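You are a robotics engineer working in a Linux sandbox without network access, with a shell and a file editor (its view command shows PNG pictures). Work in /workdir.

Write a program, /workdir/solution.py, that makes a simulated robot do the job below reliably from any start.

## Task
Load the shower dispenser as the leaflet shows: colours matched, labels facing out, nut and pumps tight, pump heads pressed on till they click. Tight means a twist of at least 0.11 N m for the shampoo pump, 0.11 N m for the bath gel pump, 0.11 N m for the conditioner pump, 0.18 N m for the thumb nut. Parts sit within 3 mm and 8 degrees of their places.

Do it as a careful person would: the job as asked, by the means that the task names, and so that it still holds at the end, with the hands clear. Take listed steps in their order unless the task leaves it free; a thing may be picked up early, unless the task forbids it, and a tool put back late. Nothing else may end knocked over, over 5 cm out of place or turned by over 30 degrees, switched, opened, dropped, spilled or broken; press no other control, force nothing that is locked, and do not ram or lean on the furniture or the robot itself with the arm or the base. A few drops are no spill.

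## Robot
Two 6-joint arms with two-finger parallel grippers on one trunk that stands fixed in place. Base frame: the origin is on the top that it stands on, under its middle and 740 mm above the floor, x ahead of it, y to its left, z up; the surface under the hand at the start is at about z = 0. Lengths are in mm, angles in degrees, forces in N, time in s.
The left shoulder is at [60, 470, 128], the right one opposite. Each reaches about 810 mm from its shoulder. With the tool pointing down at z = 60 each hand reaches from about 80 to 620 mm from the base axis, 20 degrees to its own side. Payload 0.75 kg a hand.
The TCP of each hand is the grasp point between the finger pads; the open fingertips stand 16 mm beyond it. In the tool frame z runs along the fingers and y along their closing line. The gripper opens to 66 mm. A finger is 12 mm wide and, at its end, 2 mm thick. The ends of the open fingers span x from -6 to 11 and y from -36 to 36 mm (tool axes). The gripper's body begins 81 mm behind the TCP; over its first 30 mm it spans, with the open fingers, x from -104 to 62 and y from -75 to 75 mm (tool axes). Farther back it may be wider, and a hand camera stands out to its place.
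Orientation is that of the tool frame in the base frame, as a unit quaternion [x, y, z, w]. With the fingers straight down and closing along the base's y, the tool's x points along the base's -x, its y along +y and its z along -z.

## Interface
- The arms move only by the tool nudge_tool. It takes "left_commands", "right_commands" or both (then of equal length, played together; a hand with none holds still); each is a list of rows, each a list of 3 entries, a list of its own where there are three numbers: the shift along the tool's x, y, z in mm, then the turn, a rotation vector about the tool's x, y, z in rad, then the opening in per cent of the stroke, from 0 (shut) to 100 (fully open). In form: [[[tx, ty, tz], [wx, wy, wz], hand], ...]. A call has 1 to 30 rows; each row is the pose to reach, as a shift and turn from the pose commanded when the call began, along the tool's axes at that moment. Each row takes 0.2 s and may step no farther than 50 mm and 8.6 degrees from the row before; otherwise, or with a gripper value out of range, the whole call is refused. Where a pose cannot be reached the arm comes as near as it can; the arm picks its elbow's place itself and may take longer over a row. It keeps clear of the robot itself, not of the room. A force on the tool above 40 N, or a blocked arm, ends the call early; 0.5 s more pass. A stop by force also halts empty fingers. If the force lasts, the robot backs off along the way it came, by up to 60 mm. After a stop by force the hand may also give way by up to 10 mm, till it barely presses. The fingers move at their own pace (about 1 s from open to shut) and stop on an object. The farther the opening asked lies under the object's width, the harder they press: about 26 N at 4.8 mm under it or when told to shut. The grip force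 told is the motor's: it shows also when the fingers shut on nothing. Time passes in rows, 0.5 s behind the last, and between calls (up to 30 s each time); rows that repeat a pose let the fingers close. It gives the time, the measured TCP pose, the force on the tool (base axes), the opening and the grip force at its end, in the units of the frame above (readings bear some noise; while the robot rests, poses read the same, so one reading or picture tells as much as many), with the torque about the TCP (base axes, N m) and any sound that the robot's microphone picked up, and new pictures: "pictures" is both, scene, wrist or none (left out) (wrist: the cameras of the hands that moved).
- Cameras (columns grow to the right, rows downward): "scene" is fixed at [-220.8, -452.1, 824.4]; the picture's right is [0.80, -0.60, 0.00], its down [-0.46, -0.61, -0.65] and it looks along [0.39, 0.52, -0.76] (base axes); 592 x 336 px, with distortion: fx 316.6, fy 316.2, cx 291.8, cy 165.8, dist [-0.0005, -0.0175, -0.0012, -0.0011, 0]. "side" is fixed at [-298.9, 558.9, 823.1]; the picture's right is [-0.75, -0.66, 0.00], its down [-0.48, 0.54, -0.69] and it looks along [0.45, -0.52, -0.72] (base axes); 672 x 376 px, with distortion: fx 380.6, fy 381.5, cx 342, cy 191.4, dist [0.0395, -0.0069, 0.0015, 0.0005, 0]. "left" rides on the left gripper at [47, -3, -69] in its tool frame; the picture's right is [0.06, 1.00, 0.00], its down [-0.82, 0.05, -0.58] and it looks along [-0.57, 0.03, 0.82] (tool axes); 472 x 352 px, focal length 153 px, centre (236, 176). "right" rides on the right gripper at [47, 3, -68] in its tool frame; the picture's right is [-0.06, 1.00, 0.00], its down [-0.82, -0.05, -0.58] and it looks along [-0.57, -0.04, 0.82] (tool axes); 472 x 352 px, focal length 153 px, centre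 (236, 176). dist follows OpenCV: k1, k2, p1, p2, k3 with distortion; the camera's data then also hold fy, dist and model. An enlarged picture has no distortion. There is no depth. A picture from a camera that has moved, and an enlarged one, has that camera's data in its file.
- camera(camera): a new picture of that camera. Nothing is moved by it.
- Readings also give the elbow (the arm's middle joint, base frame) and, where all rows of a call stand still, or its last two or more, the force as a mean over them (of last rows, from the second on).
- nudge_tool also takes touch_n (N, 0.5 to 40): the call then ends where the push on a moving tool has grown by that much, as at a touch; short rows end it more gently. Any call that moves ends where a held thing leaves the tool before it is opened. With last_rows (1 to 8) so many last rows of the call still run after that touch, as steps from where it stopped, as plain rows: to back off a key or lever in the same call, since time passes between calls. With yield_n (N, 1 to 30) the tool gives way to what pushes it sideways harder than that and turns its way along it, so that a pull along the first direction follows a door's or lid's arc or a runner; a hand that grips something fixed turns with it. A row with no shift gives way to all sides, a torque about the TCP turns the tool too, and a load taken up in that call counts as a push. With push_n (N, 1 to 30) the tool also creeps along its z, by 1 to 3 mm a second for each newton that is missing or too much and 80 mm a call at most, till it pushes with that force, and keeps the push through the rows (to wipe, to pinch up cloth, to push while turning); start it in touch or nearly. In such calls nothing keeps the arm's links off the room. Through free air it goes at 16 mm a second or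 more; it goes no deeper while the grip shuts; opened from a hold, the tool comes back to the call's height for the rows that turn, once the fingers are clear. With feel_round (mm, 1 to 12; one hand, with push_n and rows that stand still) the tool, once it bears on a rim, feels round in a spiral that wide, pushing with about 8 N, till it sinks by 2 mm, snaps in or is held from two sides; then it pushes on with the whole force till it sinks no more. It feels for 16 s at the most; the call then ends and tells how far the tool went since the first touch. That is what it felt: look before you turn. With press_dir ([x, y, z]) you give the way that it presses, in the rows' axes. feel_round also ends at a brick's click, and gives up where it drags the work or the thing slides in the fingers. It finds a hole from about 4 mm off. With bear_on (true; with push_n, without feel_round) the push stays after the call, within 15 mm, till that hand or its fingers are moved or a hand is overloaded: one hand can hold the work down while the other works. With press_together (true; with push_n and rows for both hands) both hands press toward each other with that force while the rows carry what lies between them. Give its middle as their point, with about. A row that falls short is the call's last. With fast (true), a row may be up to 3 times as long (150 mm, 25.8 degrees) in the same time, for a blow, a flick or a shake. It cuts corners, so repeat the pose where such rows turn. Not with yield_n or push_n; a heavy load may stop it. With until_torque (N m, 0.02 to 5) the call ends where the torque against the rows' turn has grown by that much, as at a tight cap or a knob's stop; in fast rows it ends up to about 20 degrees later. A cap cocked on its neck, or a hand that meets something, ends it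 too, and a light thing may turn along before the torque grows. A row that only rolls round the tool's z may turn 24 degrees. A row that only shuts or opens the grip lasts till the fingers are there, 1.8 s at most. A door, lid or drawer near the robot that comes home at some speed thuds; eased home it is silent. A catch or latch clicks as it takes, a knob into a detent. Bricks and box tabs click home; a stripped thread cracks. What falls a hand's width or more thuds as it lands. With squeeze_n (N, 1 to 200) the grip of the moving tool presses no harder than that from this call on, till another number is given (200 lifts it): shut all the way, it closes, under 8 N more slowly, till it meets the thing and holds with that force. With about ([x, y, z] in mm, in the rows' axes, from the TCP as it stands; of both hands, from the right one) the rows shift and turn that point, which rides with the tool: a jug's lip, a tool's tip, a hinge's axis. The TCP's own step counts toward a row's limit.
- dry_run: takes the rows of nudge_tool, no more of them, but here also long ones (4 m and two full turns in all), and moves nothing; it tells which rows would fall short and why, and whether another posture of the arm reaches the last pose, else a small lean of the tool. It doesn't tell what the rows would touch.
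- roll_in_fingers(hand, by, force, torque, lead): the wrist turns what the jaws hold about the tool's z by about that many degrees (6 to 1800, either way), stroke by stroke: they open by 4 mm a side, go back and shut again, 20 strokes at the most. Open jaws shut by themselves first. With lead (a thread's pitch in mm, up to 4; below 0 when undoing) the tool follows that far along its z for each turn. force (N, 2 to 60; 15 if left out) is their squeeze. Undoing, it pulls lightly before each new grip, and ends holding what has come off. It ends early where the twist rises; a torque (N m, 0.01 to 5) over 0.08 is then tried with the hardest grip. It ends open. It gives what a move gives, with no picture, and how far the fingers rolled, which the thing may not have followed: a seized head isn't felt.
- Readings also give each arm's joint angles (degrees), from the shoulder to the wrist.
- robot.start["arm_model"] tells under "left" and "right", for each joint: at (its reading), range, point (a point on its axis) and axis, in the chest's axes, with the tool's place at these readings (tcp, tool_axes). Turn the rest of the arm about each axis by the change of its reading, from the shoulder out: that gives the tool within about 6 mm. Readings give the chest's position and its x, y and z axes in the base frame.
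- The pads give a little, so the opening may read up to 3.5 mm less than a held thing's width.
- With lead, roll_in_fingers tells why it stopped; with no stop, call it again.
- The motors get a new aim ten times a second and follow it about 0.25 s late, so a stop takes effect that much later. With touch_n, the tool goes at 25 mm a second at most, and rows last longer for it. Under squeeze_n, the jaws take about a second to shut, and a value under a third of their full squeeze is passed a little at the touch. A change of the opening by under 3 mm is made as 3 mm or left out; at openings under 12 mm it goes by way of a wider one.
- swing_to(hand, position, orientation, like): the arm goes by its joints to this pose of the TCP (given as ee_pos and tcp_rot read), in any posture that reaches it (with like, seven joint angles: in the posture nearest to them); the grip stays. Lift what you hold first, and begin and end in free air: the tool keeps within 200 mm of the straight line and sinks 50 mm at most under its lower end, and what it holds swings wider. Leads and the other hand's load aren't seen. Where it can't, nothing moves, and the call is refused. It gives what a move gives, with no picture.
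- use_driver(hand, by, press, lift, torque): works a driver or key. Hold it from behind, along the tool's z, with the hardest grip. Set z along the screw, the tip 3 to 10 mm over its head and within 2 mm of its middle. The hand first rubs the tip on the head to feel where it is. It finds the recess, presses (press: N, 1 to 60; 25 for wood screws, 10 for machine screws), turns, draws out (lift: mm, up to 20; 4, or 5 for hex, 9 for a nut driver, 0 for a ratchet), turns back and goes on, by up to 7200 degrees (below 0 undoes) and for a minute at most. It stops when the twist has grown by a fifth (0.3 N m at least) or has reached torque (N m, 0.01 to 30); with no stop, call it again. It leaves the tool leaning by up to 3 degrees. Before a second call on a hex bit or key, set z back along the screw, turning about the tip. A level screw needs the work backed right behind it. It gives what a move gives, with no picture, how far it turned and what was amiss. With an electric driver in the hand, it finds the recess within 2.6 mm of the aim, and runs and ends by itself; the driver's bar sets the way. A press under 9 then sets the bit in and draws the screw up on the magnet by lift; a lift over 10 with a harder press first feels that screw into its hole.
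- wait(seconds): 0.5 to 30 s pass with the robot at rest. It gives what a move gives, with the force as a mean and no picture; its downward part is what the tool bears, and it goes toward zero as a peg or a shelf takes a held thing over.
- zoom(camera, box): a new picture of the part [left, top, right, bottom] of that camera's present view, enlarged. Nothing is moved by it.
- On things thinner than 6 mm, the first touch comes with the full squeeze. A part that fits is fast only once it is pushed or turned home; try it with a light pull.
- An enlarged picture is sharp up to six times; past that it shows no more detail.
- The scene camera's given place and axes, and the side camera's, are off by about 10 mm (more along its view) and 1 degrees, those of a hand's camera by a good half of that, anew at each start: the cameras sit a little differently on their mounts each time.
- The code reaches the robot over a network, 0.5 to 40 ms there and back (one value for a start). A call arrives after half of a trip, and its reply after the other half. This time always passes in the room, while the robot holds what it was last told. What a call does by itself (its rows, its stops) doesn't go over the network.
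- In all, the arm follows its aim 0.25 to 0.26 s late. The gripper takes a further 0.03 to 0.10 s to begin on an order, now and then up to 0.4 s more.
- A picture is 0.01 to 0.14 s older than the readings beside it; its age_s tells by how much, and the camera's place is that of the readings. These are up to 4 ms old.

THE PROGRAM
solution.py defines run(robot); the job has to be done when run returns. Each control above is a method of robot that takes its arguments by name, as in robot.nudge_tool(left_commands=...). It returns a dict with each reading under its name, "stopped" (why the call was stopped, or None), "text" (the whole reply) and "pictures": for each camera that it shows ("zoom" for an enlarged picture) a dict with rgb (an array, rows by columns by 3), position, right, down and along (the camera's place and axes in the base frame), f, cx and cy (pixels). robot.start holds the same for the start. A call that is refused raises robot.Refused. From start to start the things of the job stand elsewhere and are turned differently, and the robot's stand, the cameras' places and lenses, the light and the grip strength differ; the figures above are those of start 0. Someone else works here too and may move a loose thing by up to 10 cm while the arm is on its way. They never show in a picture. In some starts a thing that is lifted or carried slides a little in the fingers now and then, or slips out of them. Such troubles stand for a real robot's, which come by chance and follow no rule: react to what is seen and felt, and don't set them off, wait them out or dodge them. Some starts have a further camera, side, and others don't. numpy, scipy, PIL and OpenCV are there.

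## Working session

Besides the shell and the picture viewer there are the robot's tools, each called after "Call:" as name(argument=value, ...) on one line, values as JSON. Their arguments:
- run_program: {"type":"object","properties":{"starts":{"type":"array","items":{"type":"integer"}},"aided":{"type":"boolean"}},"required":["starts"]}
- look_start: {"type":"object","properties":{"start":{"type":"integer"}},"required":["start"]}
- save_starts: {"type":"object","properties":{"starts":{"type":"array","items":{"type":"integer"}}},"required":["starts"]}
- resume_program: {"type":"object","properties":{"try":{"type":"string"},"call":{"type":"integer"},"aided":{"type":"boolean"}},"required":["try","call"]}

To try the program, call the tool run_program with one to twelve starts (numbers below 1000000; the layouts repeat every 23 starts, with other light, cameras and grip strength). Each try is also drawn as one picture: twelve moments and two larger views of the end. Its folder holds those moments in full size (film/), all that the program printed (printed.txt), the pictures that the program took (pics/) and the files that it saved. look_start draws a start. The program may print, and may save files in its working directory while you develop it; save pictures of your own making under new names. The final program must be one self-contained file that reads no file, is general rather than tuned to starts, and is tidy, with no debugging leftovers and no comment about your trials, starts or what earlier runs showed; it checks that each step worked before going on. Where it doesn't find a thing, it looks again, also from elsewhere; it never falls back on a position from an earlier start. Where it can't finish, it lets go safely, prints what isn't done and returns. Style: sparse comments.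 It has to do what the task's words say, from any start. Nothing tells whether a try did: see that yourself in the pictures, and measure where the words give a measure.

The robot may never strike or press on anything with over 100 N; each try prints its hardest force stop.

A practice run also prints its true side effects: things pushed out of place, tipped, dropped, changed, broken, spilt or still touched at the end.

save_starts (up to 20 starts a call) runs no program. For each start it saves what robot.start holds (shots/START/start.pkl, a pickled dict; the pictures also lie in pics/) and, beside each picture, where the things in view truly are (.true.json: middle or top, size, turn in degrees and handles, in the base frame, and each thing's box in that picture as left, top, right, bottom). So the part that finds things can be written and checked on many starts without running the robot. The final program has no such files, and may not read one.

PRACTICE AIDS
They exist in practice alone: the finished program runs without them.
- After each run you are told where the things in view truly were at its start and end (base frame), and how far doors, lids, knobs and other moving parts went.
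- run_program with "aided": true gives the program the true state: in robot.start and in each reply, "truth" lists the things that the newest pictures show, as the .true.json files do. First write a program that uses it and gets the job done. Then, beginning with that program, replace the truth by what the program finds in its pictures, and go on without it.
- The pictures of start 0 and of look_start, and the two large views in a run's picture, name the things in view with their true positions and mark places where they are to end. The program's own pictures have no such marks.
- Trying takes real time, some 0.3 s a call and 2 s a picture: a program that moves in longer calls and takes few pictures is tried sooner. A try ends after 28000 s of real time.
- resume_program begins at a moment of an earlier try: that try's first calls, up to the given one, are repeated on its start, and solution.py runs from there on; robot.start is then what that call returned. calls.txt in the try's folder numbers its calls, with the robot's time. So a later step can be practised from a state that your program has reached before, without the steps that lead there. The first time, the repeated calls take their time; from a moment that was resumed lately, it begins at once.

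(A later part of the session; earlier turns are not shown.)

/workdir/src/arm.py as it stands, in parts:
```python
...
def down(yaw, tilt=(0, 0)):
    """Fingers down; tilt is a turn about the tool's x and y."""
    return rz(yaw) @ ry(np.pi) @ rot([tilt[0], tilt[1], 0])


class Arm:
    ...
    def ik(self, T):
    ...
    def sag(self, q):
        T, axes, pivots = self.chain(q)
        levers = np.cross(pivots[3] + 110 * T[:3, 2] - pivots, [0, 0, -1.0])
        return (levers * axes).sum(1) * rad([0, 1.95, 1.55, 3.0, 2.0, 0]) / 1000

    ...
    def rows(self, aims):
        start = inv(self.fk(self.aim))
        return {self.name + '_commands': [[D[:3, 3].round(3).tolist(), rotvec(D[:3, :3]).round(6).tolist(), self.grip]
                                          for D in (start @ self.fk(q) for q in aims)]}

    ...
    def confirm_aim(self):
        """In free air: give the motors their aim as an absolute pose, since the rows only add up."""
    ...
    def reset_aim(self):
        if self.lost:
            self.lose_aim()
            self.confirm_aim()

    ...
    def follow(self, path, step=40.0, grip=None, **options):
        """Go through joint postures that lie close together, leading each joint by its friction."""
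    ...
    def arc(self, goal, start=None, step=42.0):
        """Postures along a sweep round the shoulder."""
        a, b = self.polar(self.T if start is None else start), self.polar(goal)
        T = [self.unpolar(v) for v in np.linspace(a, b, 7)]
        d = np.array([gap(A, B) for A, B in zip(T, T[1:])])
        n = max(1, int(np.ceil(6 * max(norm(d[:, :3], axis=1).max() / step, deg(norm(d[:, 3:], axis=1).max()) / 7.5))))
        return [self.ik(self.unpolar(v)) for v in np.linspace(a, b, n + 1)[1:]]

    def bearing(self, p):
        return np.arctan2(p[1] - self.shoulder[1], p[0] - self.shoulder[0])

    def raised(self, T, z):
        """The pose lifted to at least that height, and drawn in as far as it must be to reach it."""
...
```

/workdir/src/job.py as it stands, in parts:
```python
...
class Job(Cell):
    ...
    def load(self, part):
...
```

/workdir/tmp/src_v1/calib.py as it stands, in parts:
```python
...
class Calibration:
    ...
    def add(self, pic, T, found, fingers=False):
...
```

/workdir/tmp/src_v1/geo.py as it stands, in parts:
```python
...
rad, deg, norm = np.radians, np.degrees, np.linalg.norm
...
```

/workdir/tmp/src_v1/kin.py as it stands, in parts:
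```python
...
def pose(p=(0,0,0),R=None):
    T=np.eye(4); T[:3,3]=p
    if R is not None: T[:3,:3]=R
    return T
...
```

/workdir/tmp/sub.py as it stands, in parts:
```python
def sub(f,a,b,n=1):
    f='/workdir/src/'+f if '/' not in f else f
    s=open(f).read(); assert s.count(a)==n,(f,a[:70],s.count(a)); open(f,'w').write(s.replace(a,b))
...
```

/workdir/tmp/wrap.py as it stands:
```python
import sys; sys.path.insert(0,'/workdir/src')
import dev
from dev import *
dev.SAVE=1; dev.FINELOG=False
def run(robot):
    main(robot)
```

Call:
run_program(starts=[1,4,6,7])

```text
start 1: the program ran to its end; ended at 1244 s after 3749 calls; force stops 0; side effects: none; picture: runs/030_start1/film.png
truly, at the start (base frame, mm): square shampoo bottle middle [191.0, 221.0, 63.0], turned -109.0 degrees; square bath gel bottle middle [259.0, 119.0, 63.0], turned -99.0 degrees; square conditioner bottle middle [303.0, 280.0, 63.0], turned -105.0 degrees; locking yoke middle [53.0, 175.0, 17.0], turned -95.0 degrees; thumb nut middle [27.0, -285.0, 8.0], turned -60.0 degrees; shampoo pump middle [220.0, -382.0, 79.0], turned -90.0 degrees; bath gel pump middle [220.0, -258.0, 79.0], turned -90.0 degrees; conditioner pump middle [220.0, -320.0, 79.0], turned -90.0 degrees; shampoo pump head middle [136.0, -288.0, 11.0], turned -71.0 degrees; bath gel pump head middle [138.0, -361.0, 11.0], turned -57.0 degrees; conditioner pump head middle [-4.0, -159.0, 11.0], turned -117.0 degrees
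truly, at the end (base frame, mm): square shampoo bottle middle [159.0, 11.0, 71.0], turned -90.0 degrees; square bath gel bottle middle [160.0, -49.0, 71.0], turned -90.0 degrees; square conditioner bottle middle [161.0, -109.0, 71.0], turned -91.0 degrees; locking yoke middle [182.0, -49.0, 116.0], turned -89.0 degrees; thumb nut middle [212.0, -50.0, 126.0], turned -108.0 degrees; shampoo pump middle [159.0, 11.0, 85.0], turned -60.0 degrees; bath gel pump middle [160.0, -49.0, 85.0], turned -131.0 degrees; conditioner pump middle [161.0, -109.0, 85.0], turned -132.0 degrees; shampoo pump head middle [149.0, 11.0, 152.0], turned -89.0 degrees; bath gel pump head middle [138.0, -361.0, 11.0], turned -57.0 degrees; conditioner pump head middle [-4.0, -159.0, 11.0], turned -117.0 degrees
the shampoo pump is not tight; trying again
the right arm was stopped: stopped in row 1 (right hand): the held thing left the tool; the commanded pose is now the measured one; trying again
no hand can bring the bath gel head to its place; trying again
no hand can bring the bath gel head to its place; trying again
no hand can bring the bath gel head to its place; trying again
no hand can bring the bath gel head to its place; trying again
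no hand can bring the bath gel head to its place; trying again
no hand can bring the bath gel head to its place; trying again
no hand can bring the bath gel head to its place; trying again
no hand can bring the bath gel head to its place; trying again
the bath gel head could not be fitted
Not done: bath gel head, conditioner head

start 4: the program ran to its end; ended at 934 s after 3003 calls; force stops 0; side effects: none; picture: runs/030_start4/film.png
truly, at the start (base frame, mm): square shampoo bottle middle [302.0, 197.0, 63.0], turned -95.0 degrees; square bath gel bottle middle [179.0, 120.0, 63.0], turned -82.0 degrees; square conditioner bottle middle [215.0, 323.0, 63.0], turned -94.0 degrees; locking yoke middle [63.0, 221.0, 17.0], turned -64.0 degrees; thumb nut middle [60.0, -104.0, 8.0], turned -63.0 degrees; shampoo pump middle [220.0, -382.0, 79.0], turned -90.0 degrees; bath gel pump middle [220.0, -258.0, 79.0], turned -90.0 degrees; conditioner pump middle [220.0, -320.0, 79.0], turned -90.0 degrees; shampoo pump head middle [91.0, -293.0, 11.0], turned -69.0 degrees; bath gel pump head middle [5.0, -343.0, 11.0], turned -61.0 degrees; conditioner pump head middle [125.0, -193.0, 11.0], turned -118.0 degrees; leaflet middle [457.0, -84.0, 133.0], turned -75.0 degrees
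truly, at the end (base frame, mm): square shampoo bottle middle [160.0, 10.0, 71.0], turned -92.0 degrees; square bath gel bottle middle [160.0, -50.0, 71.0], turned -92.0 degrees; square conditioner bottle middle [160.0, -110.0, 71.0], turned -93.0 degrees; locking yoke middle [182.0, -49.0, 116.0], turned -90.0 degrees; thumb nut middle [212.0, -50.0, 126.0], turned 177.0 degrees; shampoo pump middle [160.0, 10.0, 85.0], turned -124.0 degrees; bath gel pump middle [160.0, -50.0, 85.0], turned -136.0 degrees; conditioner pump middle [160.0, -110.0, 85.0], turned -134.0 degrees; shampoo pump head middle [149.0, 10.0, 152.0], turned -91.0 degrees; bath gel pump head middle [5.0, -343.0, 11.0], turned -61.0 degrees; conditioner pump head middle [125.0, -193.0, 11.0], turned -118.0 degrees
the right arm was stopped: out of reach; trying again
the right arm was stopped: out of reach; trying again
the right arm was stopped: out of reach; trying again
the right arm was stopped: out of reach; trying again
the right arm was stopped: out of reach; trying again
the right arm was stopped: out of reach; trying again
the right arm was stopped: out of reach; trying again
the right arm was stopped: out of reach; trying again
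the bath gel head could not be fitted
Not done: bath gel head, conditioner head

start 6: the program ran to its end; ended at 883 s after 993 calls; force stops 0; side effects: none; picture: runs/030_start6/film.png
truly, at the start (base frame, mm): square shampoo bottle middle [132.0, 347.0, 63.0], turned -57.0 degrees; square bath gel bottle middle [188.0, 240.0, 63.0], turned -116.0 degrees; square conditioner bottle middle [311.0, 335.0, 63.0], turned -89.0 degrees; locking yoke middle [25.0, 191.0, 3.0], turned -63.0 degrees; thumb nut middle [-4.0, -151.0, 8.0], turned -122.0 degrees; shampoo pump middle [220.0, -282.0, 79.0], turned -90.0 degrees; bath gel pump middle [220.0, -158.0, 79.0], turned -90.0 degrees; conditioner pump middle [220.0, -220.0, 79.0], turned -90.0 degrees; shampoo pump head middle [147.0, -191.0, 11.0], turned -72.0 degrees; bath gel pump head middle [133.0, -278.0, 11.0], turned -99.0 degrees; conditioner pump head middle [130.0, -97.0, 11.0], turned -116.0 degrees; leaflet middle [475.0, 59.0, 133.0], turned -81.0 degrees
truly, at the end (base frame, mm): square shampoo bottle middle [160.0, 110.0, 71.0], turned -91.0 degrees; square bath gel bottle middle [160.0, 50.0, 71.0], turned -91.0 degrees; square conditioner bottle middle [160.0, -9.0, 71.0], turned -91.0 degrees; locking yoke middle [181.0, 51.0, 116.0], turned -90.0 degrees; thumb nut middle [212.0, 50.0, 126.0], turned -25.0 degrees; shampoo pump middle [160.0, 110.0, 85.0], turned -143.0 degrees; bath gel pump middle [160.0, 50.0, 85.0], turned -125.0 degrees; conditioner pump middle [160.0, -9.0, 85.0], turned -144.0 degrees; shampoo pump head middle [149.0, 110.0, 152.0], turned -90.0 degrees; bath gel pump head middle [149.0, 50.0, 152.0], turned -91.0 degrees; conditioner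 pump head middle [149.0, -9.0, 152.0], turned -90.0 degrees
The dispenser is loaded.

start 7: the program ran to its end; ended at 1238 s after 1633 calls; force stops 0; side effects: none; picture: runs/030_start7/film.png
truly, at the start (base frame, mm): square shampoo bottle middle [182.0, 196.0, 63.0], turned -72.0 degrees; square bath gel bottle middle [111.0, 126.0, 63.0], turned -88.0 degrees; square conditioner bottle middle [262.0, 213.0, 63.0], turned -81.0 degrees; locking yoke middle [-6.0, 184.0, 11.0], turned -94.0 degrees; thumb nut middle [4.0, -117.0, 8.0], turned -92.0 degrees; shampoo pump middle [220.0, -382.0, 79.0], turned -90.0 degrees; bath gel pump middle [220.0, -258.0, 79.0], turned -90.0 degrees; conditioner pump middle [220.0, -320.0, 79.0], turned -90.0 degrees; shampoo pump head middle [38.0, -187.0, 11.0], turned -95.0 degrees; bath gel pump head middle [12.0, -285.0, 11.0], turned -95.0 degrees; conditioner pump head middle [46.0, -235.0, 11.0], turned -97.0 degrees
truly, at the end (base frame, mm): square shampoo bottle middle [160.0, 10.0, 71.0], turned -92.0 degrees; square bath gel bottle middle [160.0, -50.0, 71.0], turned -92.0 degrees; square conditioner bottle middle [161.0, -110.0, 71.0], turned -90.0 degrees; locking yoke middle [182.0, -51.0, 116.0], turned -90.0 degrees; thumb nut middle [212.0, -50.0, 126.0], turned -151.0 degrees; shampoo pump middle [160.0, 10.0, 85.0], turned -119.0 degrees; bath gel pump middle [160.0, -50.0, 85.0], turned -132.0 degrees; conditioner pump middle [161.0, -110.0, 85.0], turned -128.0 degrees; shampoo pump head middle [149.0, 10.0, 152.0], turned -90.0 degrees; bath gel pump head middle [150.0, -50.0, 152.0], turned -90.0 degrees; conditioner pump head middle [150.0, -110.0, 152.0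], turned -90.0 degrees
the label of the shampoo bottle does not face out; trying again
the label of the shampoo bottle is not to be seen; trying again
the label of the shampoo bottle does not face out; trying again
the shampoo bottle does not go in; trying again
the shampoo bottle is not on its seat; trying again
the label of the shampoo bottle is not to be seen; trying again
the shampoo bottle does not go in; trying again
the shampoo head is not where it was; trying again
the bath gel head is not where it was; trying again
The dispenser is loaded.
```

```bash
cd /workdir; cp tmp/wrap.py tmp/wrap_bak.py; ls runs/030_start4 runs/030_start4/pics | head -20; ls runs/030_start7/pics | wc -l; cat tmp/dry4.py; python - <<'EOF'
import pickle
s=pickle.load(open('/workdir/shots/0/start.pkl','rb'))
for j in s['arm_model']['right']['joints'] if 'joints' in s['arm_model']['right'] else s['arm_model']['right'].items(): print(j)
EOF
```

```text
runs/030_start4:
calls.txt
film
film.png
pics
printed.txt
solution.py

runs/030_start4/pics:
000_left.json
000_left.png
000_right.json
000_right.png
000_scene.json
000_scene.png
000_side.json
000_side.png
011_left.json
011_left.png
012_zoom.json
1052
import sys; sys.path.insert(0,'/workdir/src')
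import pickle,re
from job import *
np.set_printoptions(suppress=True,linewidth=200,precision=0)
B,OK=pickle.load(open('tmp/dry2.pkl','rb'))
st=pickle.load(open('shots/10/start.pkl','rb')); rb=SimpleNamespace(start=st); arms={n:Arm(rb,n) for n in('left','right')}
P=hand_points(66); S=Thing(STAND,pose())
def up(n,T):
    a=arms[n]; q=a.ik(T); R=rz(-a.side*q[0])@ry(q[1]); Q=(apply(T,P)-a.shoulder)@R
    d=norm(Q-np.c_[0*Q[:,:2],np.clip(Q[:,2],0,300)],axis=1); i=d.argmin(); return d[i],Q[i],P[i]
for n,T in B:
    if abs(T[1,3])>200:
        d=S.distance(apply(T,P)); print(n,T[:3,3],'d %.0f'%d,'upper %.0f'%up(n,T)[0],*up(n,T)[1:])
f=np.array([(up(n,T)[0],S.distance(apply(T,P))) for n,T in OK if abs(T[1,3])>200]); print(f[np.argsort(f[:,0])[:40]].T); print(f[np.argsort(f[:,1])[:40]].T)
('at', [51.94, 17.9, 0.0, 58.08, 0.04, 104.99, 51.56])
('range', [[-175.0, 175.0], [-104.0, 70.0], [0.0, 0.0], [2.0, 178.0], [-175.0, 175.0], [-105.0, 126.0], [-175.0, 175.0]])
('point', [[60.0, -470.0, -48.0], [60.0, -470.0, 0.0], [60.0, -470.0, 0.0], [151.8, -352.8, 267.2], [271.4, -200.0, 315.7], [331.2, -123.6, 339.9], [330.1, -125.0, 235.2]])
('axis', [[0.0, 0.0, 1.0], [-0.7873, 0.6165, 0.0], [0.0, 0.0, 0.0], [-0.7873, 0.6165, 0.0], [0.5981, 0.7639, 0.2423], [-0.7874, 0.6164, 0.0006], [-0.0109, -0.0129, -0.9999]])
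('slides', [False, False, False, False, False, False, False])
('tcp', [329.1, -126.2, 140.2])
('tool_axes', [[-0.9999, -0.006, 0.0102], [-0.0061, 0.9999, -0.0128], [-0.0101, -0.0129, -0.9999]])
```

```bash
cd /workdir; grep -n -i "reach\|short" runs/030_start4/calls.txt | head -20 | cut -c1-400; tail -5 runs/030_start4/calls.txt | cut -c1-300
```

```text
2999 927.4 s dry_run
3000 929.5 s nudge_tool
3001 930.3 s swing_to
3002 933.5 s nudge_tool
3003 934.2 s swing_to
```

View /workdir/runs/030_start4/film.png

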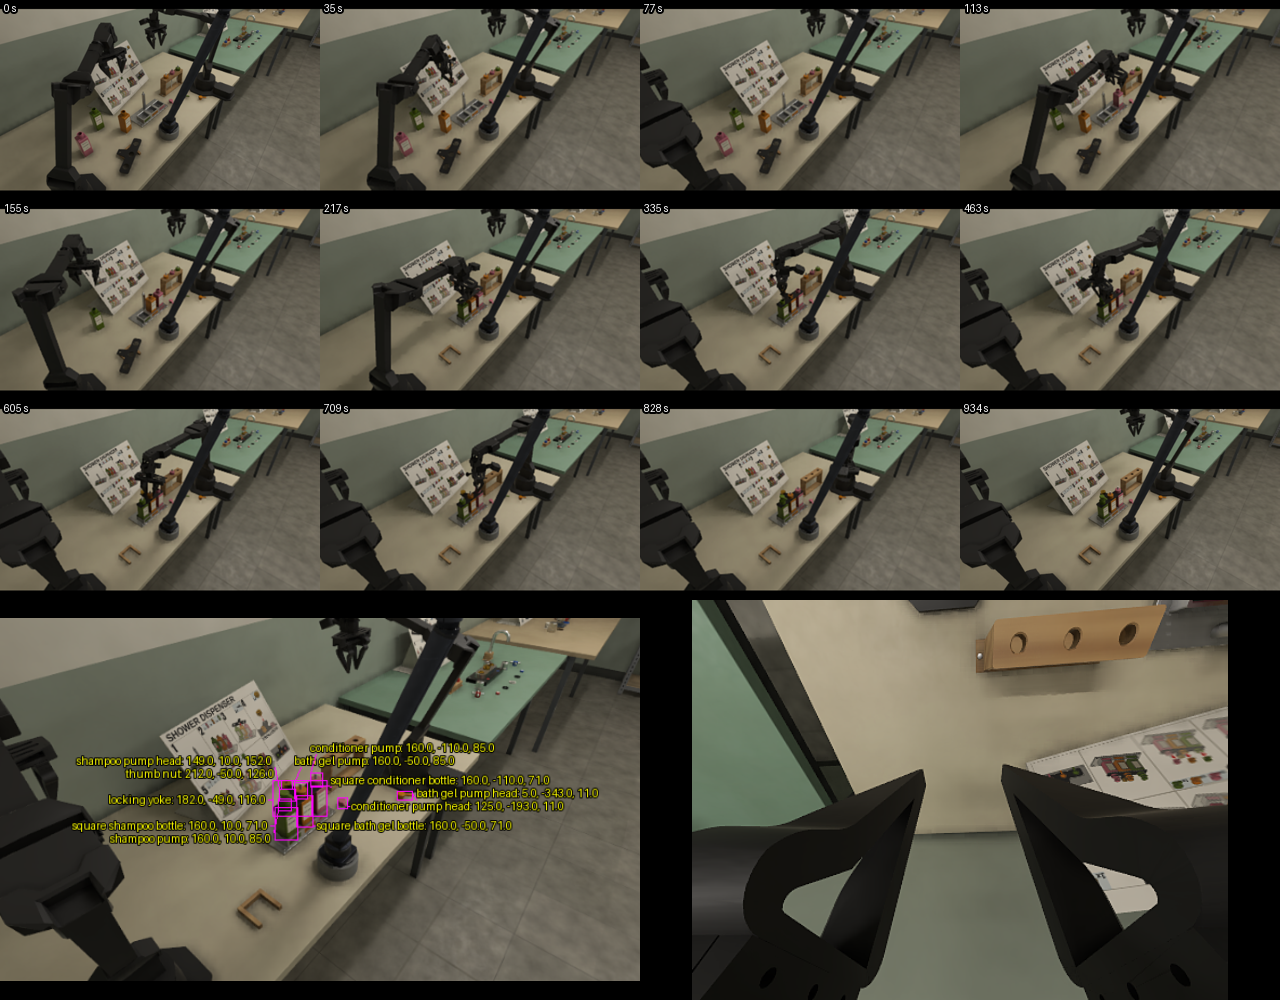

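```bash
cd /workdir; cat > solution.py <<'EOF'
import sys; sys.path.insert(0,'/workdir/src')
import pickle
from job import *
def run(robot):
    j=Job(robot); arm=j.arms[1]; arm.reset_aim()
    arm.follow(arm.arc(arm.raised(arm.T,300))); arm.follow(arm.arc(pose([150,-300,250],down(rad(60)))),grip=62); arm.confirm_aim()
    out=[]
    for p in (138,-361),(91,-352),(5,-343),(76,-323):
        for tilt in (-30,-20,-10,0,10,20,30):
            for rel in range(-180,180,15):
                T=pose([*p,17],down(arm.bearing(np.array(p))+rad(rel),(0,rad(tilt))))@pose([-2.4,0,-7])
                q=arm.ik(T)
                way=arm.arc(arm.raised(T,200)); way=way[::1+len(way)//10]+way[-1:]+[q]
                r=robot.dry_run(**arm.rows([x-arm.sag(x) for x in way]))
                out.append((p,tilt,rel,T,q,len(way),r['text']))
    pickle.dump(out,open('out.pkl','wb'))
EOF
```

```text
(no output)
```

Call:
run_program(starts=[4], aided=true)

```text
start 4: the program ran to its end; ended at 16 s after 676 calls; force stops 0; side effects: none; picture: runs/031_start4/film.png
truly, at the start (base frame, mm): square shampoo bottle middle [302.0, 197.0, 63.0], turned -95.0 degrees; square bath gel bottle middle [179.0, 120.0, 63.0], turned -82.0 degrees; square conditioner bottle middle [215.0, 323.0, 63.0], turned -94.0 degrees; locking yoke middle [63.0, 221.0, 17.0], turned -64.0 degrees; thumb nut middle [60.0, -104.0, 8.0], turned -63.0 degrees; shampoo pump middle [220.0, -382.0, 79.0], turned -90.0 degrees; bath gel pump middle [220.0, -258.0, 79.0], turned -90.0 degrees; conditioner pump middle [220.0, -320.0, 79.0], turned -90.0 degrees; shampoo pump head middle [91.0, -293.0, 11.0], turned -69.0 degrees; bath gel pump head middle [5.0, -343.0, 11.0], turned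 -61.0 degrees; conditioner pump head middle [125.0, -193.0, 11.0], turned -118.0 degrees; leaflet middle [457.0, -84.0, 133.0], turned -75.0 degrees
truly, at the end (base frame, mm): square shampoo bottle middle [302.0, 197.0, 63.0], turned -95.0 degrees; square bath gel bottle middle [179.0, 120.0, 63.0], turned -82.0 degrees; square conditioner bottle middle [215.0, 323.0, 63.0], turned -94.0 degrees; locking yoke middle [63.0, 221.0, 17.0], turned -64.0 degrees; thumb nut middle [60.0, -104.0, 8.0], turned -63.0 degrees; shampoo pump middle [220.0, -382.0, 79.0], turned -90.0 degrees; bath gel pump middle [220.0, -258.0, 79.0], turned -90.0 degrees; conditioner pump middle [220.0, -320.0, 79.0], turned -90.0 degrees; shampoo pump head middle [91.0, -293.0, 11.0], turned -69.0 degrees; bath gel pump head middle [5.0, -343.0, 11.0], turned -61.0 degrees; conditioner pump head middle [125.0, -193.0, 11.0], turned -118.0 degrees; leaflet middle [457.0, -84.0, 133.0], turned -75.0 degrees
```

```bash
cd /workdir; cat > tmp/dry5.py <<'EOF'
import pickle,re,numpy as np,collections
out=pickle.load(open('runs/031_start4/out.pkl','rb'))
c=collections.Counter(re.sub(r'[-\d.]+','#',o[-1]) for o in out)
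for k,v in c.most_common(12): print(v,k[:500].replace('\n',' | '))
import itertools
for p,g in itertools.groupby(out,lambda o:o[0]):
    print(p,'bearing',np.degrees(np.arctan2(p[1]+470,p[0]-60)).round())
    for t,h in itertools.groupby(g,lambda o:o[1]):
        h=list(h)
        print('%4d'%t,''.join('X' if 'no clear' in o[-1] else 's' if 'short' in o[-1] else '.' for o in h),np.degrees(h[12][4]).round())
EOF
python tmp/dry5.py
```

```text
299 right hand would fall short: row # (row #: the arm would meet the robot's body; short by # mm and # degrees; no clear posture reaches the last pose from here)
214 right hand would fall short: row # (row #: the arm would meet the robot's body; short by # mm and # degrees; no clear posture reaches the last pose from here; it does with the tool turned by [#, #, #] degrees about the base axes)
100 every row is in reach
13 right hand would fall short: row #, # (row #: joint # at its end (# is at the shoulder); short by # mm and # degrees; no clear posture reaches the last pose from here; it does with the tool turned by [#, #, #] degrees about the base axes)
13 right hand would fall short: row #, #, # (row #: joint # at its end (# is at the shoulder); short by # mm and # degrees; no clear posture reaches the last pose from here; it does with the tool turned by [#, #, #] degrees about the base axes)
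7 right hand would fall short: row # (row #: the arm would meet the robot's body; short by # mm and # degrees; another posture of the arm reaches the last pose)
6 right hand would fall short: row #, #, #, # (row #: joint # at its end (# is at the shoulder); short by # mm and # degrees; no clear posture reaches the last pose from here; it does with the tool turned by [#, #, #] degrees about the base axes)
5 right hand would fall short: row #, #, #, # (row #: joint # at its end (# is at the shoulder); short by # mm and # degrees; another posture of the arm reaches the last pose)
4 right hand would fall short: row #, #, # (row #: joint # at its end (# is at the shoulder); short by # mm and # degrees; another posture of the arm reaches the last pose)
4 right hand would fall short: row #, #, # (row #: joint # at its end (# is at the shoulder); short by # mm and # degrees; no clear posture reaches the last pose from here)
4 right hand would fall short: row #, #, #, # (row #: joint # at its end (# is at the shoulder); short by # mm and # degrees; no clear posture reaches the last pose from here)
2 right hand would fall short: row # (row #: joint # at its end (# is at the shoulder); short by # mm and # degrees; no clear posture reaches the last pose from here)
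(138, -361) bearing 54.0
 -30 X...XXXXXXXXXXXXXXXXXXs. [ 54. -64. 177.   0.  38.  -0.]
 -20 X..XXXXXXXXXXXXXXXXXXXX. [ 54. -50. 171.   0.  39.   0.]
 -10 X.XXXXXXXXXXXXXXXXXXXXXX [ 54. -39. 165.  -0.  43.  -0.]
   0 XXXXXXXXXXXXXXXXXXXXXXXX [ 54. -28. 159.  -0.  49.   0.]
  10 XXXXXXXXXXX....XXXXXXXXX [ 54. -19. 154.   0.  55.  -0.]
  20 XXXXXXXXXXX....sXXXXXXXX [ 54. -10. 148.  -0.  62.  -0.]
  30 XXXXXXXXXXs....sXXXXXXXX [ 54.  -1. 143.   0.  69.  -0.]
(91, -352) bearing 75.0
 -30 X.XXXXXXXXXXXXXXXXXXXXX. [ 75. -73. 178.   0.  46.  -0.]
 -20 XsXXXXXXXXXXXXXXXXXXXXXX [ 75. -56. 172.  -0.  44.   0.]
 -10 XXXXXXXXXXXXXXXXXXXXXXXX [ 75. -43. 167.  -0.  46.   0.]
   0 XXXXXXXXXXXXXXXXXXXXXXXX [ 75. -32. 161.  -0.  51.   0.]
  10 XXXXXXXXXXXX.XXXXXXXXXXX [ 75. -22. 156.   0.  56.  -0.]
  20 XXXXXXXXXXX...XXXXXXXXXX [ 75. -12. 150.   0.  62.  -0.]
  30 XXXXXXXXXXX...sXXXXXXXXX [ 75.  -3. 145.  -0.  68.  -0.]
(5, -343) bearing 113.0
 -30 X...XXXXXXXXXXXXXXXXXsss [113. -61. 176.   0.  35.  -0.]
 -20 X..XXXXXXXXXXXXXXXXXXXss [113. -48. 170.   0.  38.  -0.]
 -10 X.XXXXXXXXXXXXXXXXXXXXXs [113. -37. 164.  -0.  43.   0.]
   0 XXXXXXXXXXXX.XXXXXXXXXXX [113. -27. 159.   0.  49.  -0.]
  10 XXXXXXXXXXX...XXXXXXXXXX [113. -18. 153.  -0.  55.  -0.]
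  20 XXXXXXXXXX.....XXXXXXXXX [113.  -9. 147.   0.  62.  -0.]
  30 XXXXXXXXX.......XXXXXXXX [113.  -1. 142.   0.  69.   0.]
(76, -323) bearing 84.0
 -30 X....XXXXXXXXXXXXXX....s [ 84. -55. 175.  -0.  30.  -0.]
 -20 X...XXXXXXXXXXXXXXXX...s [ 84. -44. 169.  -0.  35.   0.]
 -10 X..XXXXXXXXXXXXXXXXXX..s [ 84. -34. 163.  -0.  41.   0.]
   0 X.XXXXXXX.....XXXXXXXXsX [ 84. -25. 157.   0.  48.  -0.]
  10 XXXXXXXX.......XXXXXXXXX [ 84. -16. 151.  -0.  55.  -0.]
  20 XXXXXXX.........XXXXXXXX [ 84.  -8. 145.   0.  62.  -0.]
  30 XXXXXXXX.........XXXXXXX [ 84.   1. 140.  -0.  69.   0.]
```

```bash
cd /workdir; cp tmp/wrap.py solution.py; cat tmp/sub.py; grep -c . runs/030_start7/calls.txt; grep -n "short" -m3 -r runs/031_start4/printed.txt; python - <<'EOF'
import pickle
out=pickle.load(open('/workdir/runs/031_start4/out.pkl','rb'))
seen=set()
import re
for o in out:
    k=re.sub(r'[-\d.]+','#',o[-1])
    if k not in seen and 'another' in k: seen.add(k); print(o[5]+1,o[-1])
EOF
sed -n 1,400p runs/030_start7/calls.txt | awk '{print $1,$4}' | grep -v "nudge\|dry" | tr '\n' ' ' | cut -c1-3000
```

```text
def sub(f,a,b,n=1):
    f='/workdir/src/'+f if '/' not in f else f
    s=open(f).read(); assert s.count(a)==n,(f,a[:70],s.count(a)); open(f,'w').write(s.replace(a,b))
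def cut(f,a,b,new):
    """replace from the start of a up to (not including) b"""
    f='/workdir/src/'+f if '/' not in f else f
    s=open(f).read(); assert s.count(a)==1,(f,a[:70],s.count(a)); i=s.index(a); k=s.index(b,i+1) if b else len(s); open(f,'w').write(s[:i]+new+s[k:])
1633
10 right hand would fall short: row 9 (row 9: the arm would meet the robot's body; short by 12.0 mm and 0.0 degrees; another posture of the arm reaches the last pose)
12 right hand would fall short: row 9, 10, 11 (row 9: joint 6 at its end (1 is at the shoulder); short by 4.0 mm and 45.0 degrees; another posture of the arm reaches the last pose)
13 right hand would fall short: row 9, 10, 11, 12 (row 9: joint 6 at its end (1 is at the shoulder); short by 3.0 mm and 48.0 degrees; another posture of the arm reaches the last pose)
1 swing_to 4 swing_to 8 swing_to 9 camera 10 zoom 12 swing_to 13 camera 14 zoom 16 swing_to 17 camera 18 zoom 20 swing_to 21 camera 22 zoom 23 zoom 25 swing_to 26 camera 27 zoom 29 swing_to 30 camera 31 zoom 33 swing_to 34 camera 35 zoom 38 swing_to 39 camera 40 zoom 42 swing_to 44 swing_to 45 camera 46 zoom 48 swing_to 49 camera 51 swing_to 52 camera 54 swing_to 55 camera 56 zoom 58 swing_to 59 camera 60 zoom 62 swing_to 63 camera 64 zoom 66 swing_to 67 camera 68 zoom 70 swing_to 71 camera 72 zoom 74 swing_to 76 swing_to 77 zoom 78 zoom 79 camera 85 swing_to 86 zoom 88 zoom 90 zoom 99 zoom 101 swing_to 102 zoom 103 zoom 104 zoom 106 zoom 107 zoom 108 zoom 111 zoom 112 zoom 113 zoom 122 zoom 123 zoom 124 zoom 132 zoom 133 zoom 135 swing_to 136 zoom 137 zoom 139 swing_to 140 zoom 141 zoom 142 camera 144 swing_to 145 zoom 146 zoom 152 swing_to 153 zoom 155 zoom 157 zoom 162 zoom 164 swing_to 165 zoom 166 zoom 167 zoom 170 zoom 171 zoom 172 zoom 174 zoom 175 zoom 176 zoom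 186 zoom 187 zoom 188 zoom 196 zoom 197 zoom 199 swing_to 200 zoom 201 zoom 203 swing_to 204 zoom 205 zoom 206 camera 212 swing_to 213 zoom 215 zoom 218 zoom 224 zoom 226 swing_to 227 zoom 228 zoom 229 zoom 231 zoom 232 zoom 233 zoom 236 zoom 237 zoom 238 zoom 243 zoom 244 zoom 245 zoom 253 zoom 254 zoom 256 swing_to 257 zoom 258 zoom 262 swing_to 263 zoom 264 zoom 265 camera 267 swing_to 268 zoom 269 zoom 271 swing_to 272 zoom 273 zoom 275 swing_to 276 zoom 277 zoom 279 swing_to 280 zoom 281 zoom 285 swing_to 286 camera 288 swing_to 289 camera 291 swing_to 292 camera 294 swing_to 295 zoom 296 zoom 297 camera 303 swing_to 304 zoom 306 zoom 308 zoom 313 zoom 315 swing_to 316 zoom 317 zoom 318 zoom 322 zoom 323 zoom 324 zoom 327 zoom 328 zoom 329 zoom 335 zoom 336 zoom 337 zoom 345 zoom 346 zoom 348 swing_to 349 zoom 350 zoom 354 swing_to 355 zoom 356 zoom 357 camera 359 swing_to 360 zoom 361 zoom 375 swing_to 376 zoom 378 zoom 380 zoom 384 zoom 386 swing_to 387 zoom 388 zoom 389 zoom 393 zoom 394 zoom 395 zoom 
```

```bash
cd /workdir; cat > tmp/mont.py <<'EOF'
import sys,glob,cv2,numpy as np
d=sys.argv[1]; ims=[]
for n in sys.argv[2:]:
    for f in sorted(glob.glob(f'{d}/pics/{int(n):03d}_*.png'))[:1]:
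        im=cv2.resize(cv2.imread(f),(400,298)); cv2.putText(im,n,(4,16),0,0.55,(0,0,255),2); ims.append(im)
while len(ims)%4: ims.append(ims[0]*0)
cv2.imwrite('/workdir/tmp/a.png',np.vstack([np.hstack(ims[i:i+4]) for i in range(0,len(ims),4)]))
EOF
python tmp/mont.py runs/030_start7 204 206 213 224 228 253 254 257 258 264 265 269 273 277 281 297
```

```text
(no output)
```

View /workdir/tmp/a.png

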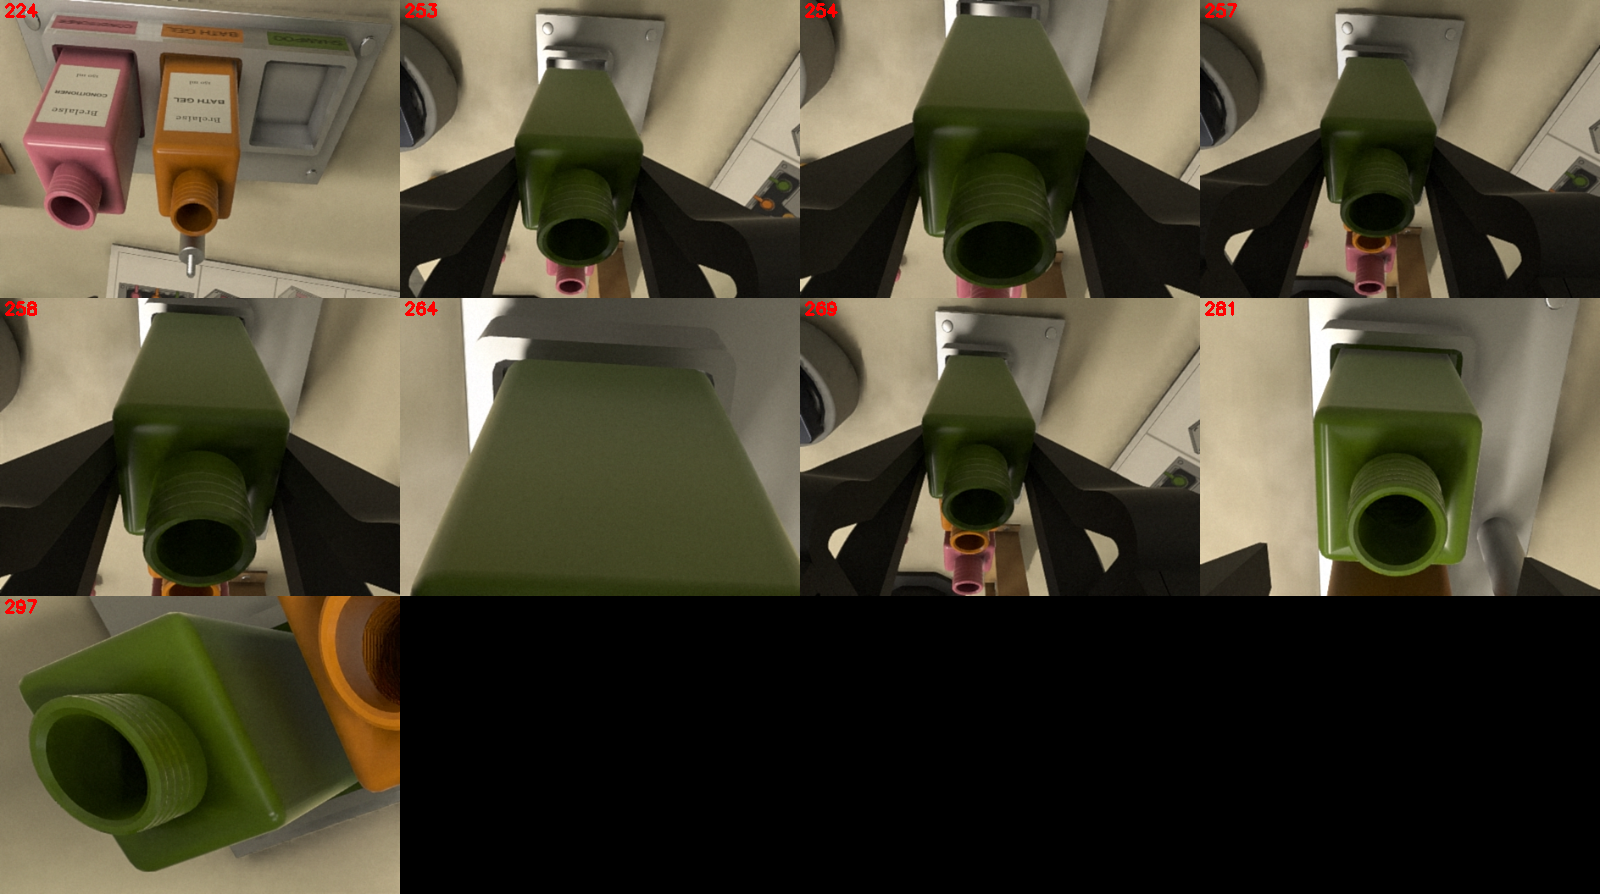

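```bash
cd /workdir; ls runs/030_start7/pics/*.png | xargs -n1 basename | awk -F_ '$1>225 && $1<360' | tr '\n' ' '; python tmp/mont.py runs/030_start7 $(ls runs/030_start7/pics/*.png | xargs -n1 basename | awk -F_ '$1>225 && $1<240 || $1>279 && $1<320 {print $1+0}' | head -20)
```

```text
229_zoom.png 230_zoom.png 231_left.png 238_zoom.png 240_zoom.png 243_zoom.png 250_zoom.png 253_zoom.png 254_zoom.png 255_zoom.png 257_zoom.png 258_zoom.png 259_zoom.png 262_zoom.png 263_zoom.png 264_zoom.png 269_zoom.png 270_zoom.png 271_zoom.png 280_zoom.png 281_zoom.png 285_zoom.png 286_zoom.png 291_zoom.png 292_zoom.png 293_left.png 296_zoom.png 297_zoom.png 301_zoom.png 302_zoom.png 305_zoom.png 306_zoom.png 309_zoom.png 310_zoom.png 315_left.png 319_left.png 322_left.png 325_zoom.png 326_zoom.png 327_left.png 335_zoom.png 337_zoom.png 339_zoom.png 344_zoom.png 347_zoom.png 348_zoom.png 349_zoom.png 354_zoom.png 355_zoom.png 356_zoom.png 359_zoom.png 
```

View /workdir/tmp/a.png

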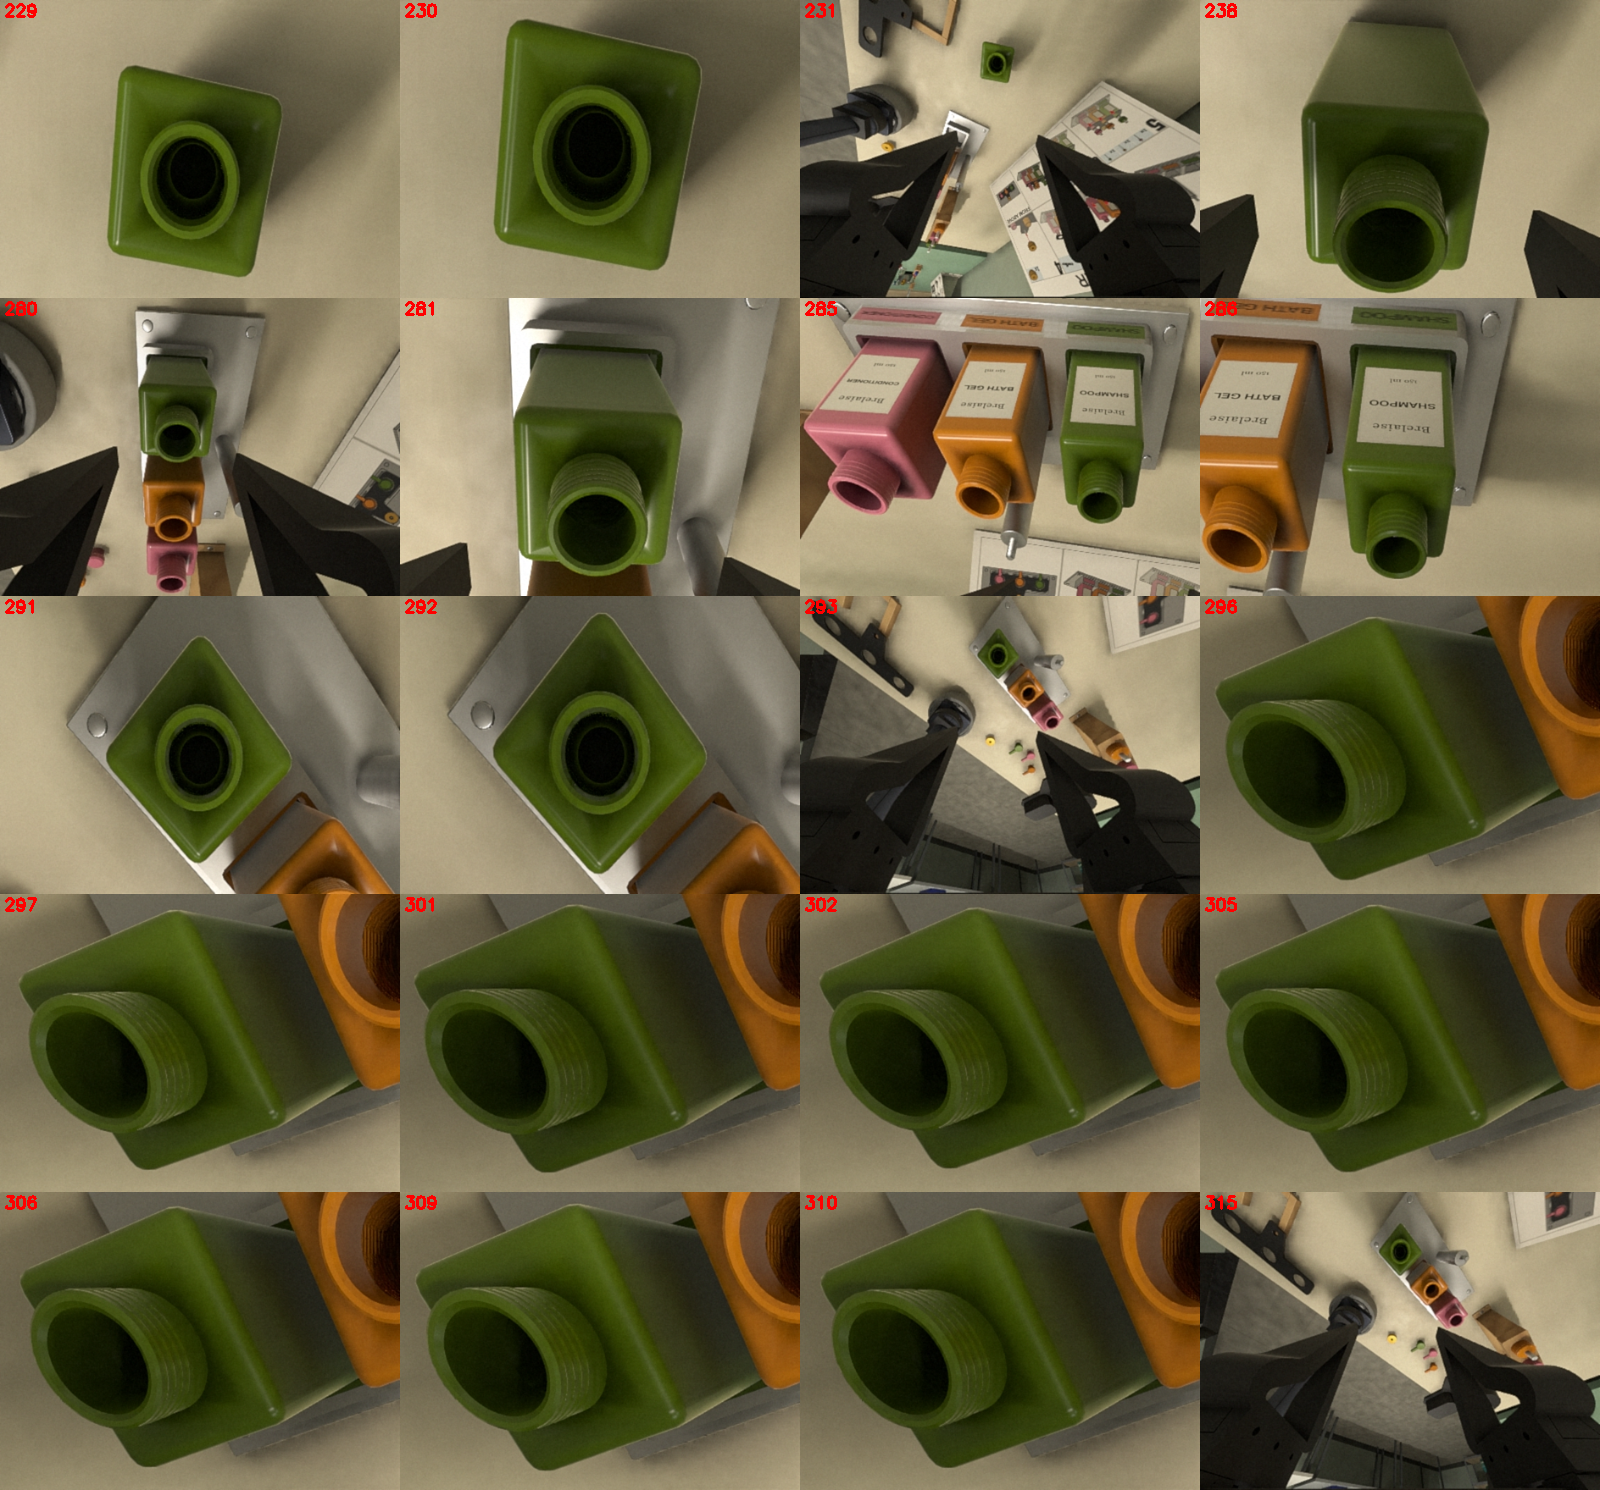

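```bash
cd /workdir; grep -l "left the tool\|has slipped\|not where it was" runs/*/log.txt runs/*/printed.txt; grep -n "left the tool" runs/*/log.txt | cut -c1-220 | head -30; grep -n "stop\|left the" runs/030_start1/calls.txt | head -20 | cut -c1-200
```

```text
runs/017_start4/log.txt
runs/018_start4/log.txt
runs/022_start0/log.txt
runs/022_start1/log.txt
runs/022_start22/log.txt
runs/029_start9/log.txt
runs/022_start0/printed.txt
runs/022_start1/printed.txt
runs/022_start22/printed.txt
runs/029_start9/printed.txt
runs/030_start1/printed.txt
runs/030_start7/printed.txt
runs/017_start4/log.txt:26: 350 280.4   ! nudge_tool stopped in row 7 (right hand): the held thing left the tool; the commanded pose is now the measured one ['stopped in row 7 (right hand): the held thing left the tool; 
runs/017_start4/log.txt:27: 350 280.4 turn 12 tq [0.12, 0.08, -0.02] F [0.1, 0.5, 0.2] op 0.0 12.0 d [13.4 -6.5  7.8] ax [ 1.6 -2.2] s [0. 0. 0. 0. 0. 0.] stopped in row 7 (right hand): the held thing left the tool; the 
runs/018_start4/log.txt:23: 414 560.0   ! nudge_tool stopped in row 9 (right hand): the held thing left the tool; the commanded pose is now the measured one ['stopped in row 9 (right hand): the held thing left the tool; 
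runs/018_start4/log.txt:24: 414 560.0 turn 10 tq [-0.22, 0.18, -0.05] F [-2.4, -4.1, 0.0] op 2.1 0.0 d [ 11.1 -22.   -4.2] ax [ 0.3 -3.6] s [0. 0. 0. 0. 0. 0.] stopped in row 9 (right hand): the held thing left the tool;
runs/022_start0/log.txt:719: 812 640.5         ! nudge_tool stopped in row 9 (right hand): the held thing left the tool; the commanded pose is now the ['heard: thud']
runs/022_start0/log.txt:763:arm.Trouble: the right arm was stopped: stopped in row 9 (right hand): the held thing left the tool; the commanded pose is now the measured one
runs/022_start1/log.txt:792: 909 670.9         ! nudge_tool stopped in row 9 (right hand): the held thing left the tool; the commanded pose is now the []
runs/022_start1/log.txt:836:arm.Trouble: the right arm was stopped: stopped in row 9 (right hand): the held thing left the tool; the commanded pose is now the measured one
runs/029_start9/log.txt:343: 326 247.4         ! nudge_tool stopped in row 5 (right hand): the held thing left the tool; the commanded pose is now the []
runs/029_start9/log.txt:344: 326 247.4   > recover nut the right arm was stopped: stopped in row 5 (right hand): the held thing left the tool; th
```

```bash
cd /workdir; grep -n -A42 "left the tool" runs/029_start9/log.txt | cut -c1-200 | head -90
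```

```text
343: 326 247.4         ! nudge_tool stopped in row 5 (right hand): the held thing left the tool; the commanded pose is now the []
344: 326 247.4   > recover nut the right arm was stopped: stopped in row 5 (right hand): the held thing left the tool; th
345- 327 248.1     < set_opening 0.0 -> 0.0 19N
346- 328 249.3     < set_opening 34.4 -> 34.1 0N
347- 329 250.4   > load nut
348- 329 250.4     > bring nut
349- 329 250.4       > inspect nut
350- 332 253.5         < go right T([ 62.3 -61.6 138.7] y-145 l180) q[90. 11. 92.  0. 76. 55.]
351- 333 253.5         fit#110 look brass R 0.91 n321 [1.1 -12.0 2.6 | 0.2 0.0 1.4] sd [0.0 0.0 0.2 | 0.3 0.3 1.2]
352- 334 253.5         fit#111 look brass  0.91 n322 [-0.0 0.0 0.5 | -0.0 0.0 0.2] sd [0.0 0.0 0.2 | 0.3 0.2 1.1]
353- 335 253.5         ! dry_run None []
354- 336 253.5         ! dry_run None ['every row is in reach']
355- 337 253.5         ! dry_run None []
356- 338 253.5         ! dry_run None ['every row is in reach']
357- 339 253.5         ! dry_run None []
358- 340 253.5         ! dry_run None ['every row is in reach']
359- 341 253.5         ! dry_run None []
360- 342 253.5         ! dry_run None ['every row is in reach']
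361- 343 253.5         ! dry_run None []
362- 344 253.5         ! dry_run None ['every row is in reach']
363- 345 253.5         ! dry_run None ['every row is in reach']
364- 346 253.5         ! dry_run None ['every row is in reach']
365- 346 253.5       < plan_to_seat (7.3, right, T([ 3.8  0.  17.5] y180 l170), T([0. 0. 0.] y0 l0))
366- 347 253.5         ! dry_run None []
367- 348 253.5         ! dry_run None ['every row is in reach']
368- 349 253.5         ! dry_run None []
369- 350 253.5         ! dry_run None ['every row is in reach']
370- 351 253.5         ! dry_run None []
371- 352 253.5         ! dry_run None ['every row is in reach']
372- 353 253.5         ! dry_run None []
373- 354 253.5         ! dry_run None ['every row is in reach']
374- 355 253.5         ! dry_run None []
375- 356 253.5         ! dry_run None ['every row is in reach']
376- 357 253.5         ! dry_run None ['every row is in reach']
377- 358 253.5         ! dry_run None ['every row is in reach']
378- 358 253.5       < plan_to_seat (7.3, right, T([ 3.8  0.  17.5] y180 l170), T([0. 0. 0.] y0 l0))
379- 358 253.5       > take right nut T([ 3.8  0.  17.5] y180 l170)
380- 360 261.4         < go right T([ 33.1 -92.7  60.6] y161 l170) q[ 89.  10. 112.  11.  56. 101.]
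381- 361 261.4         fit#112 look brass  0.00 n377 [0.0 0.0 0.0 | 0.0 0.0 0.0] sd [3.2 3.3 1.1 | 0.3 0.3 2.0]
382- 361 261.4   > recover nut the nut is not where it was
383- 362 262.2     < set_opening 42.0 -> 42.0 0N
384- 363 263.3   > load nut
385- 363 263.3     > bring nut
386- 365 267.9       < go right T([ 30.9 -53.2 253.7] y-85 l180) q[94. 12. 69. -0. 99. -0.]
```

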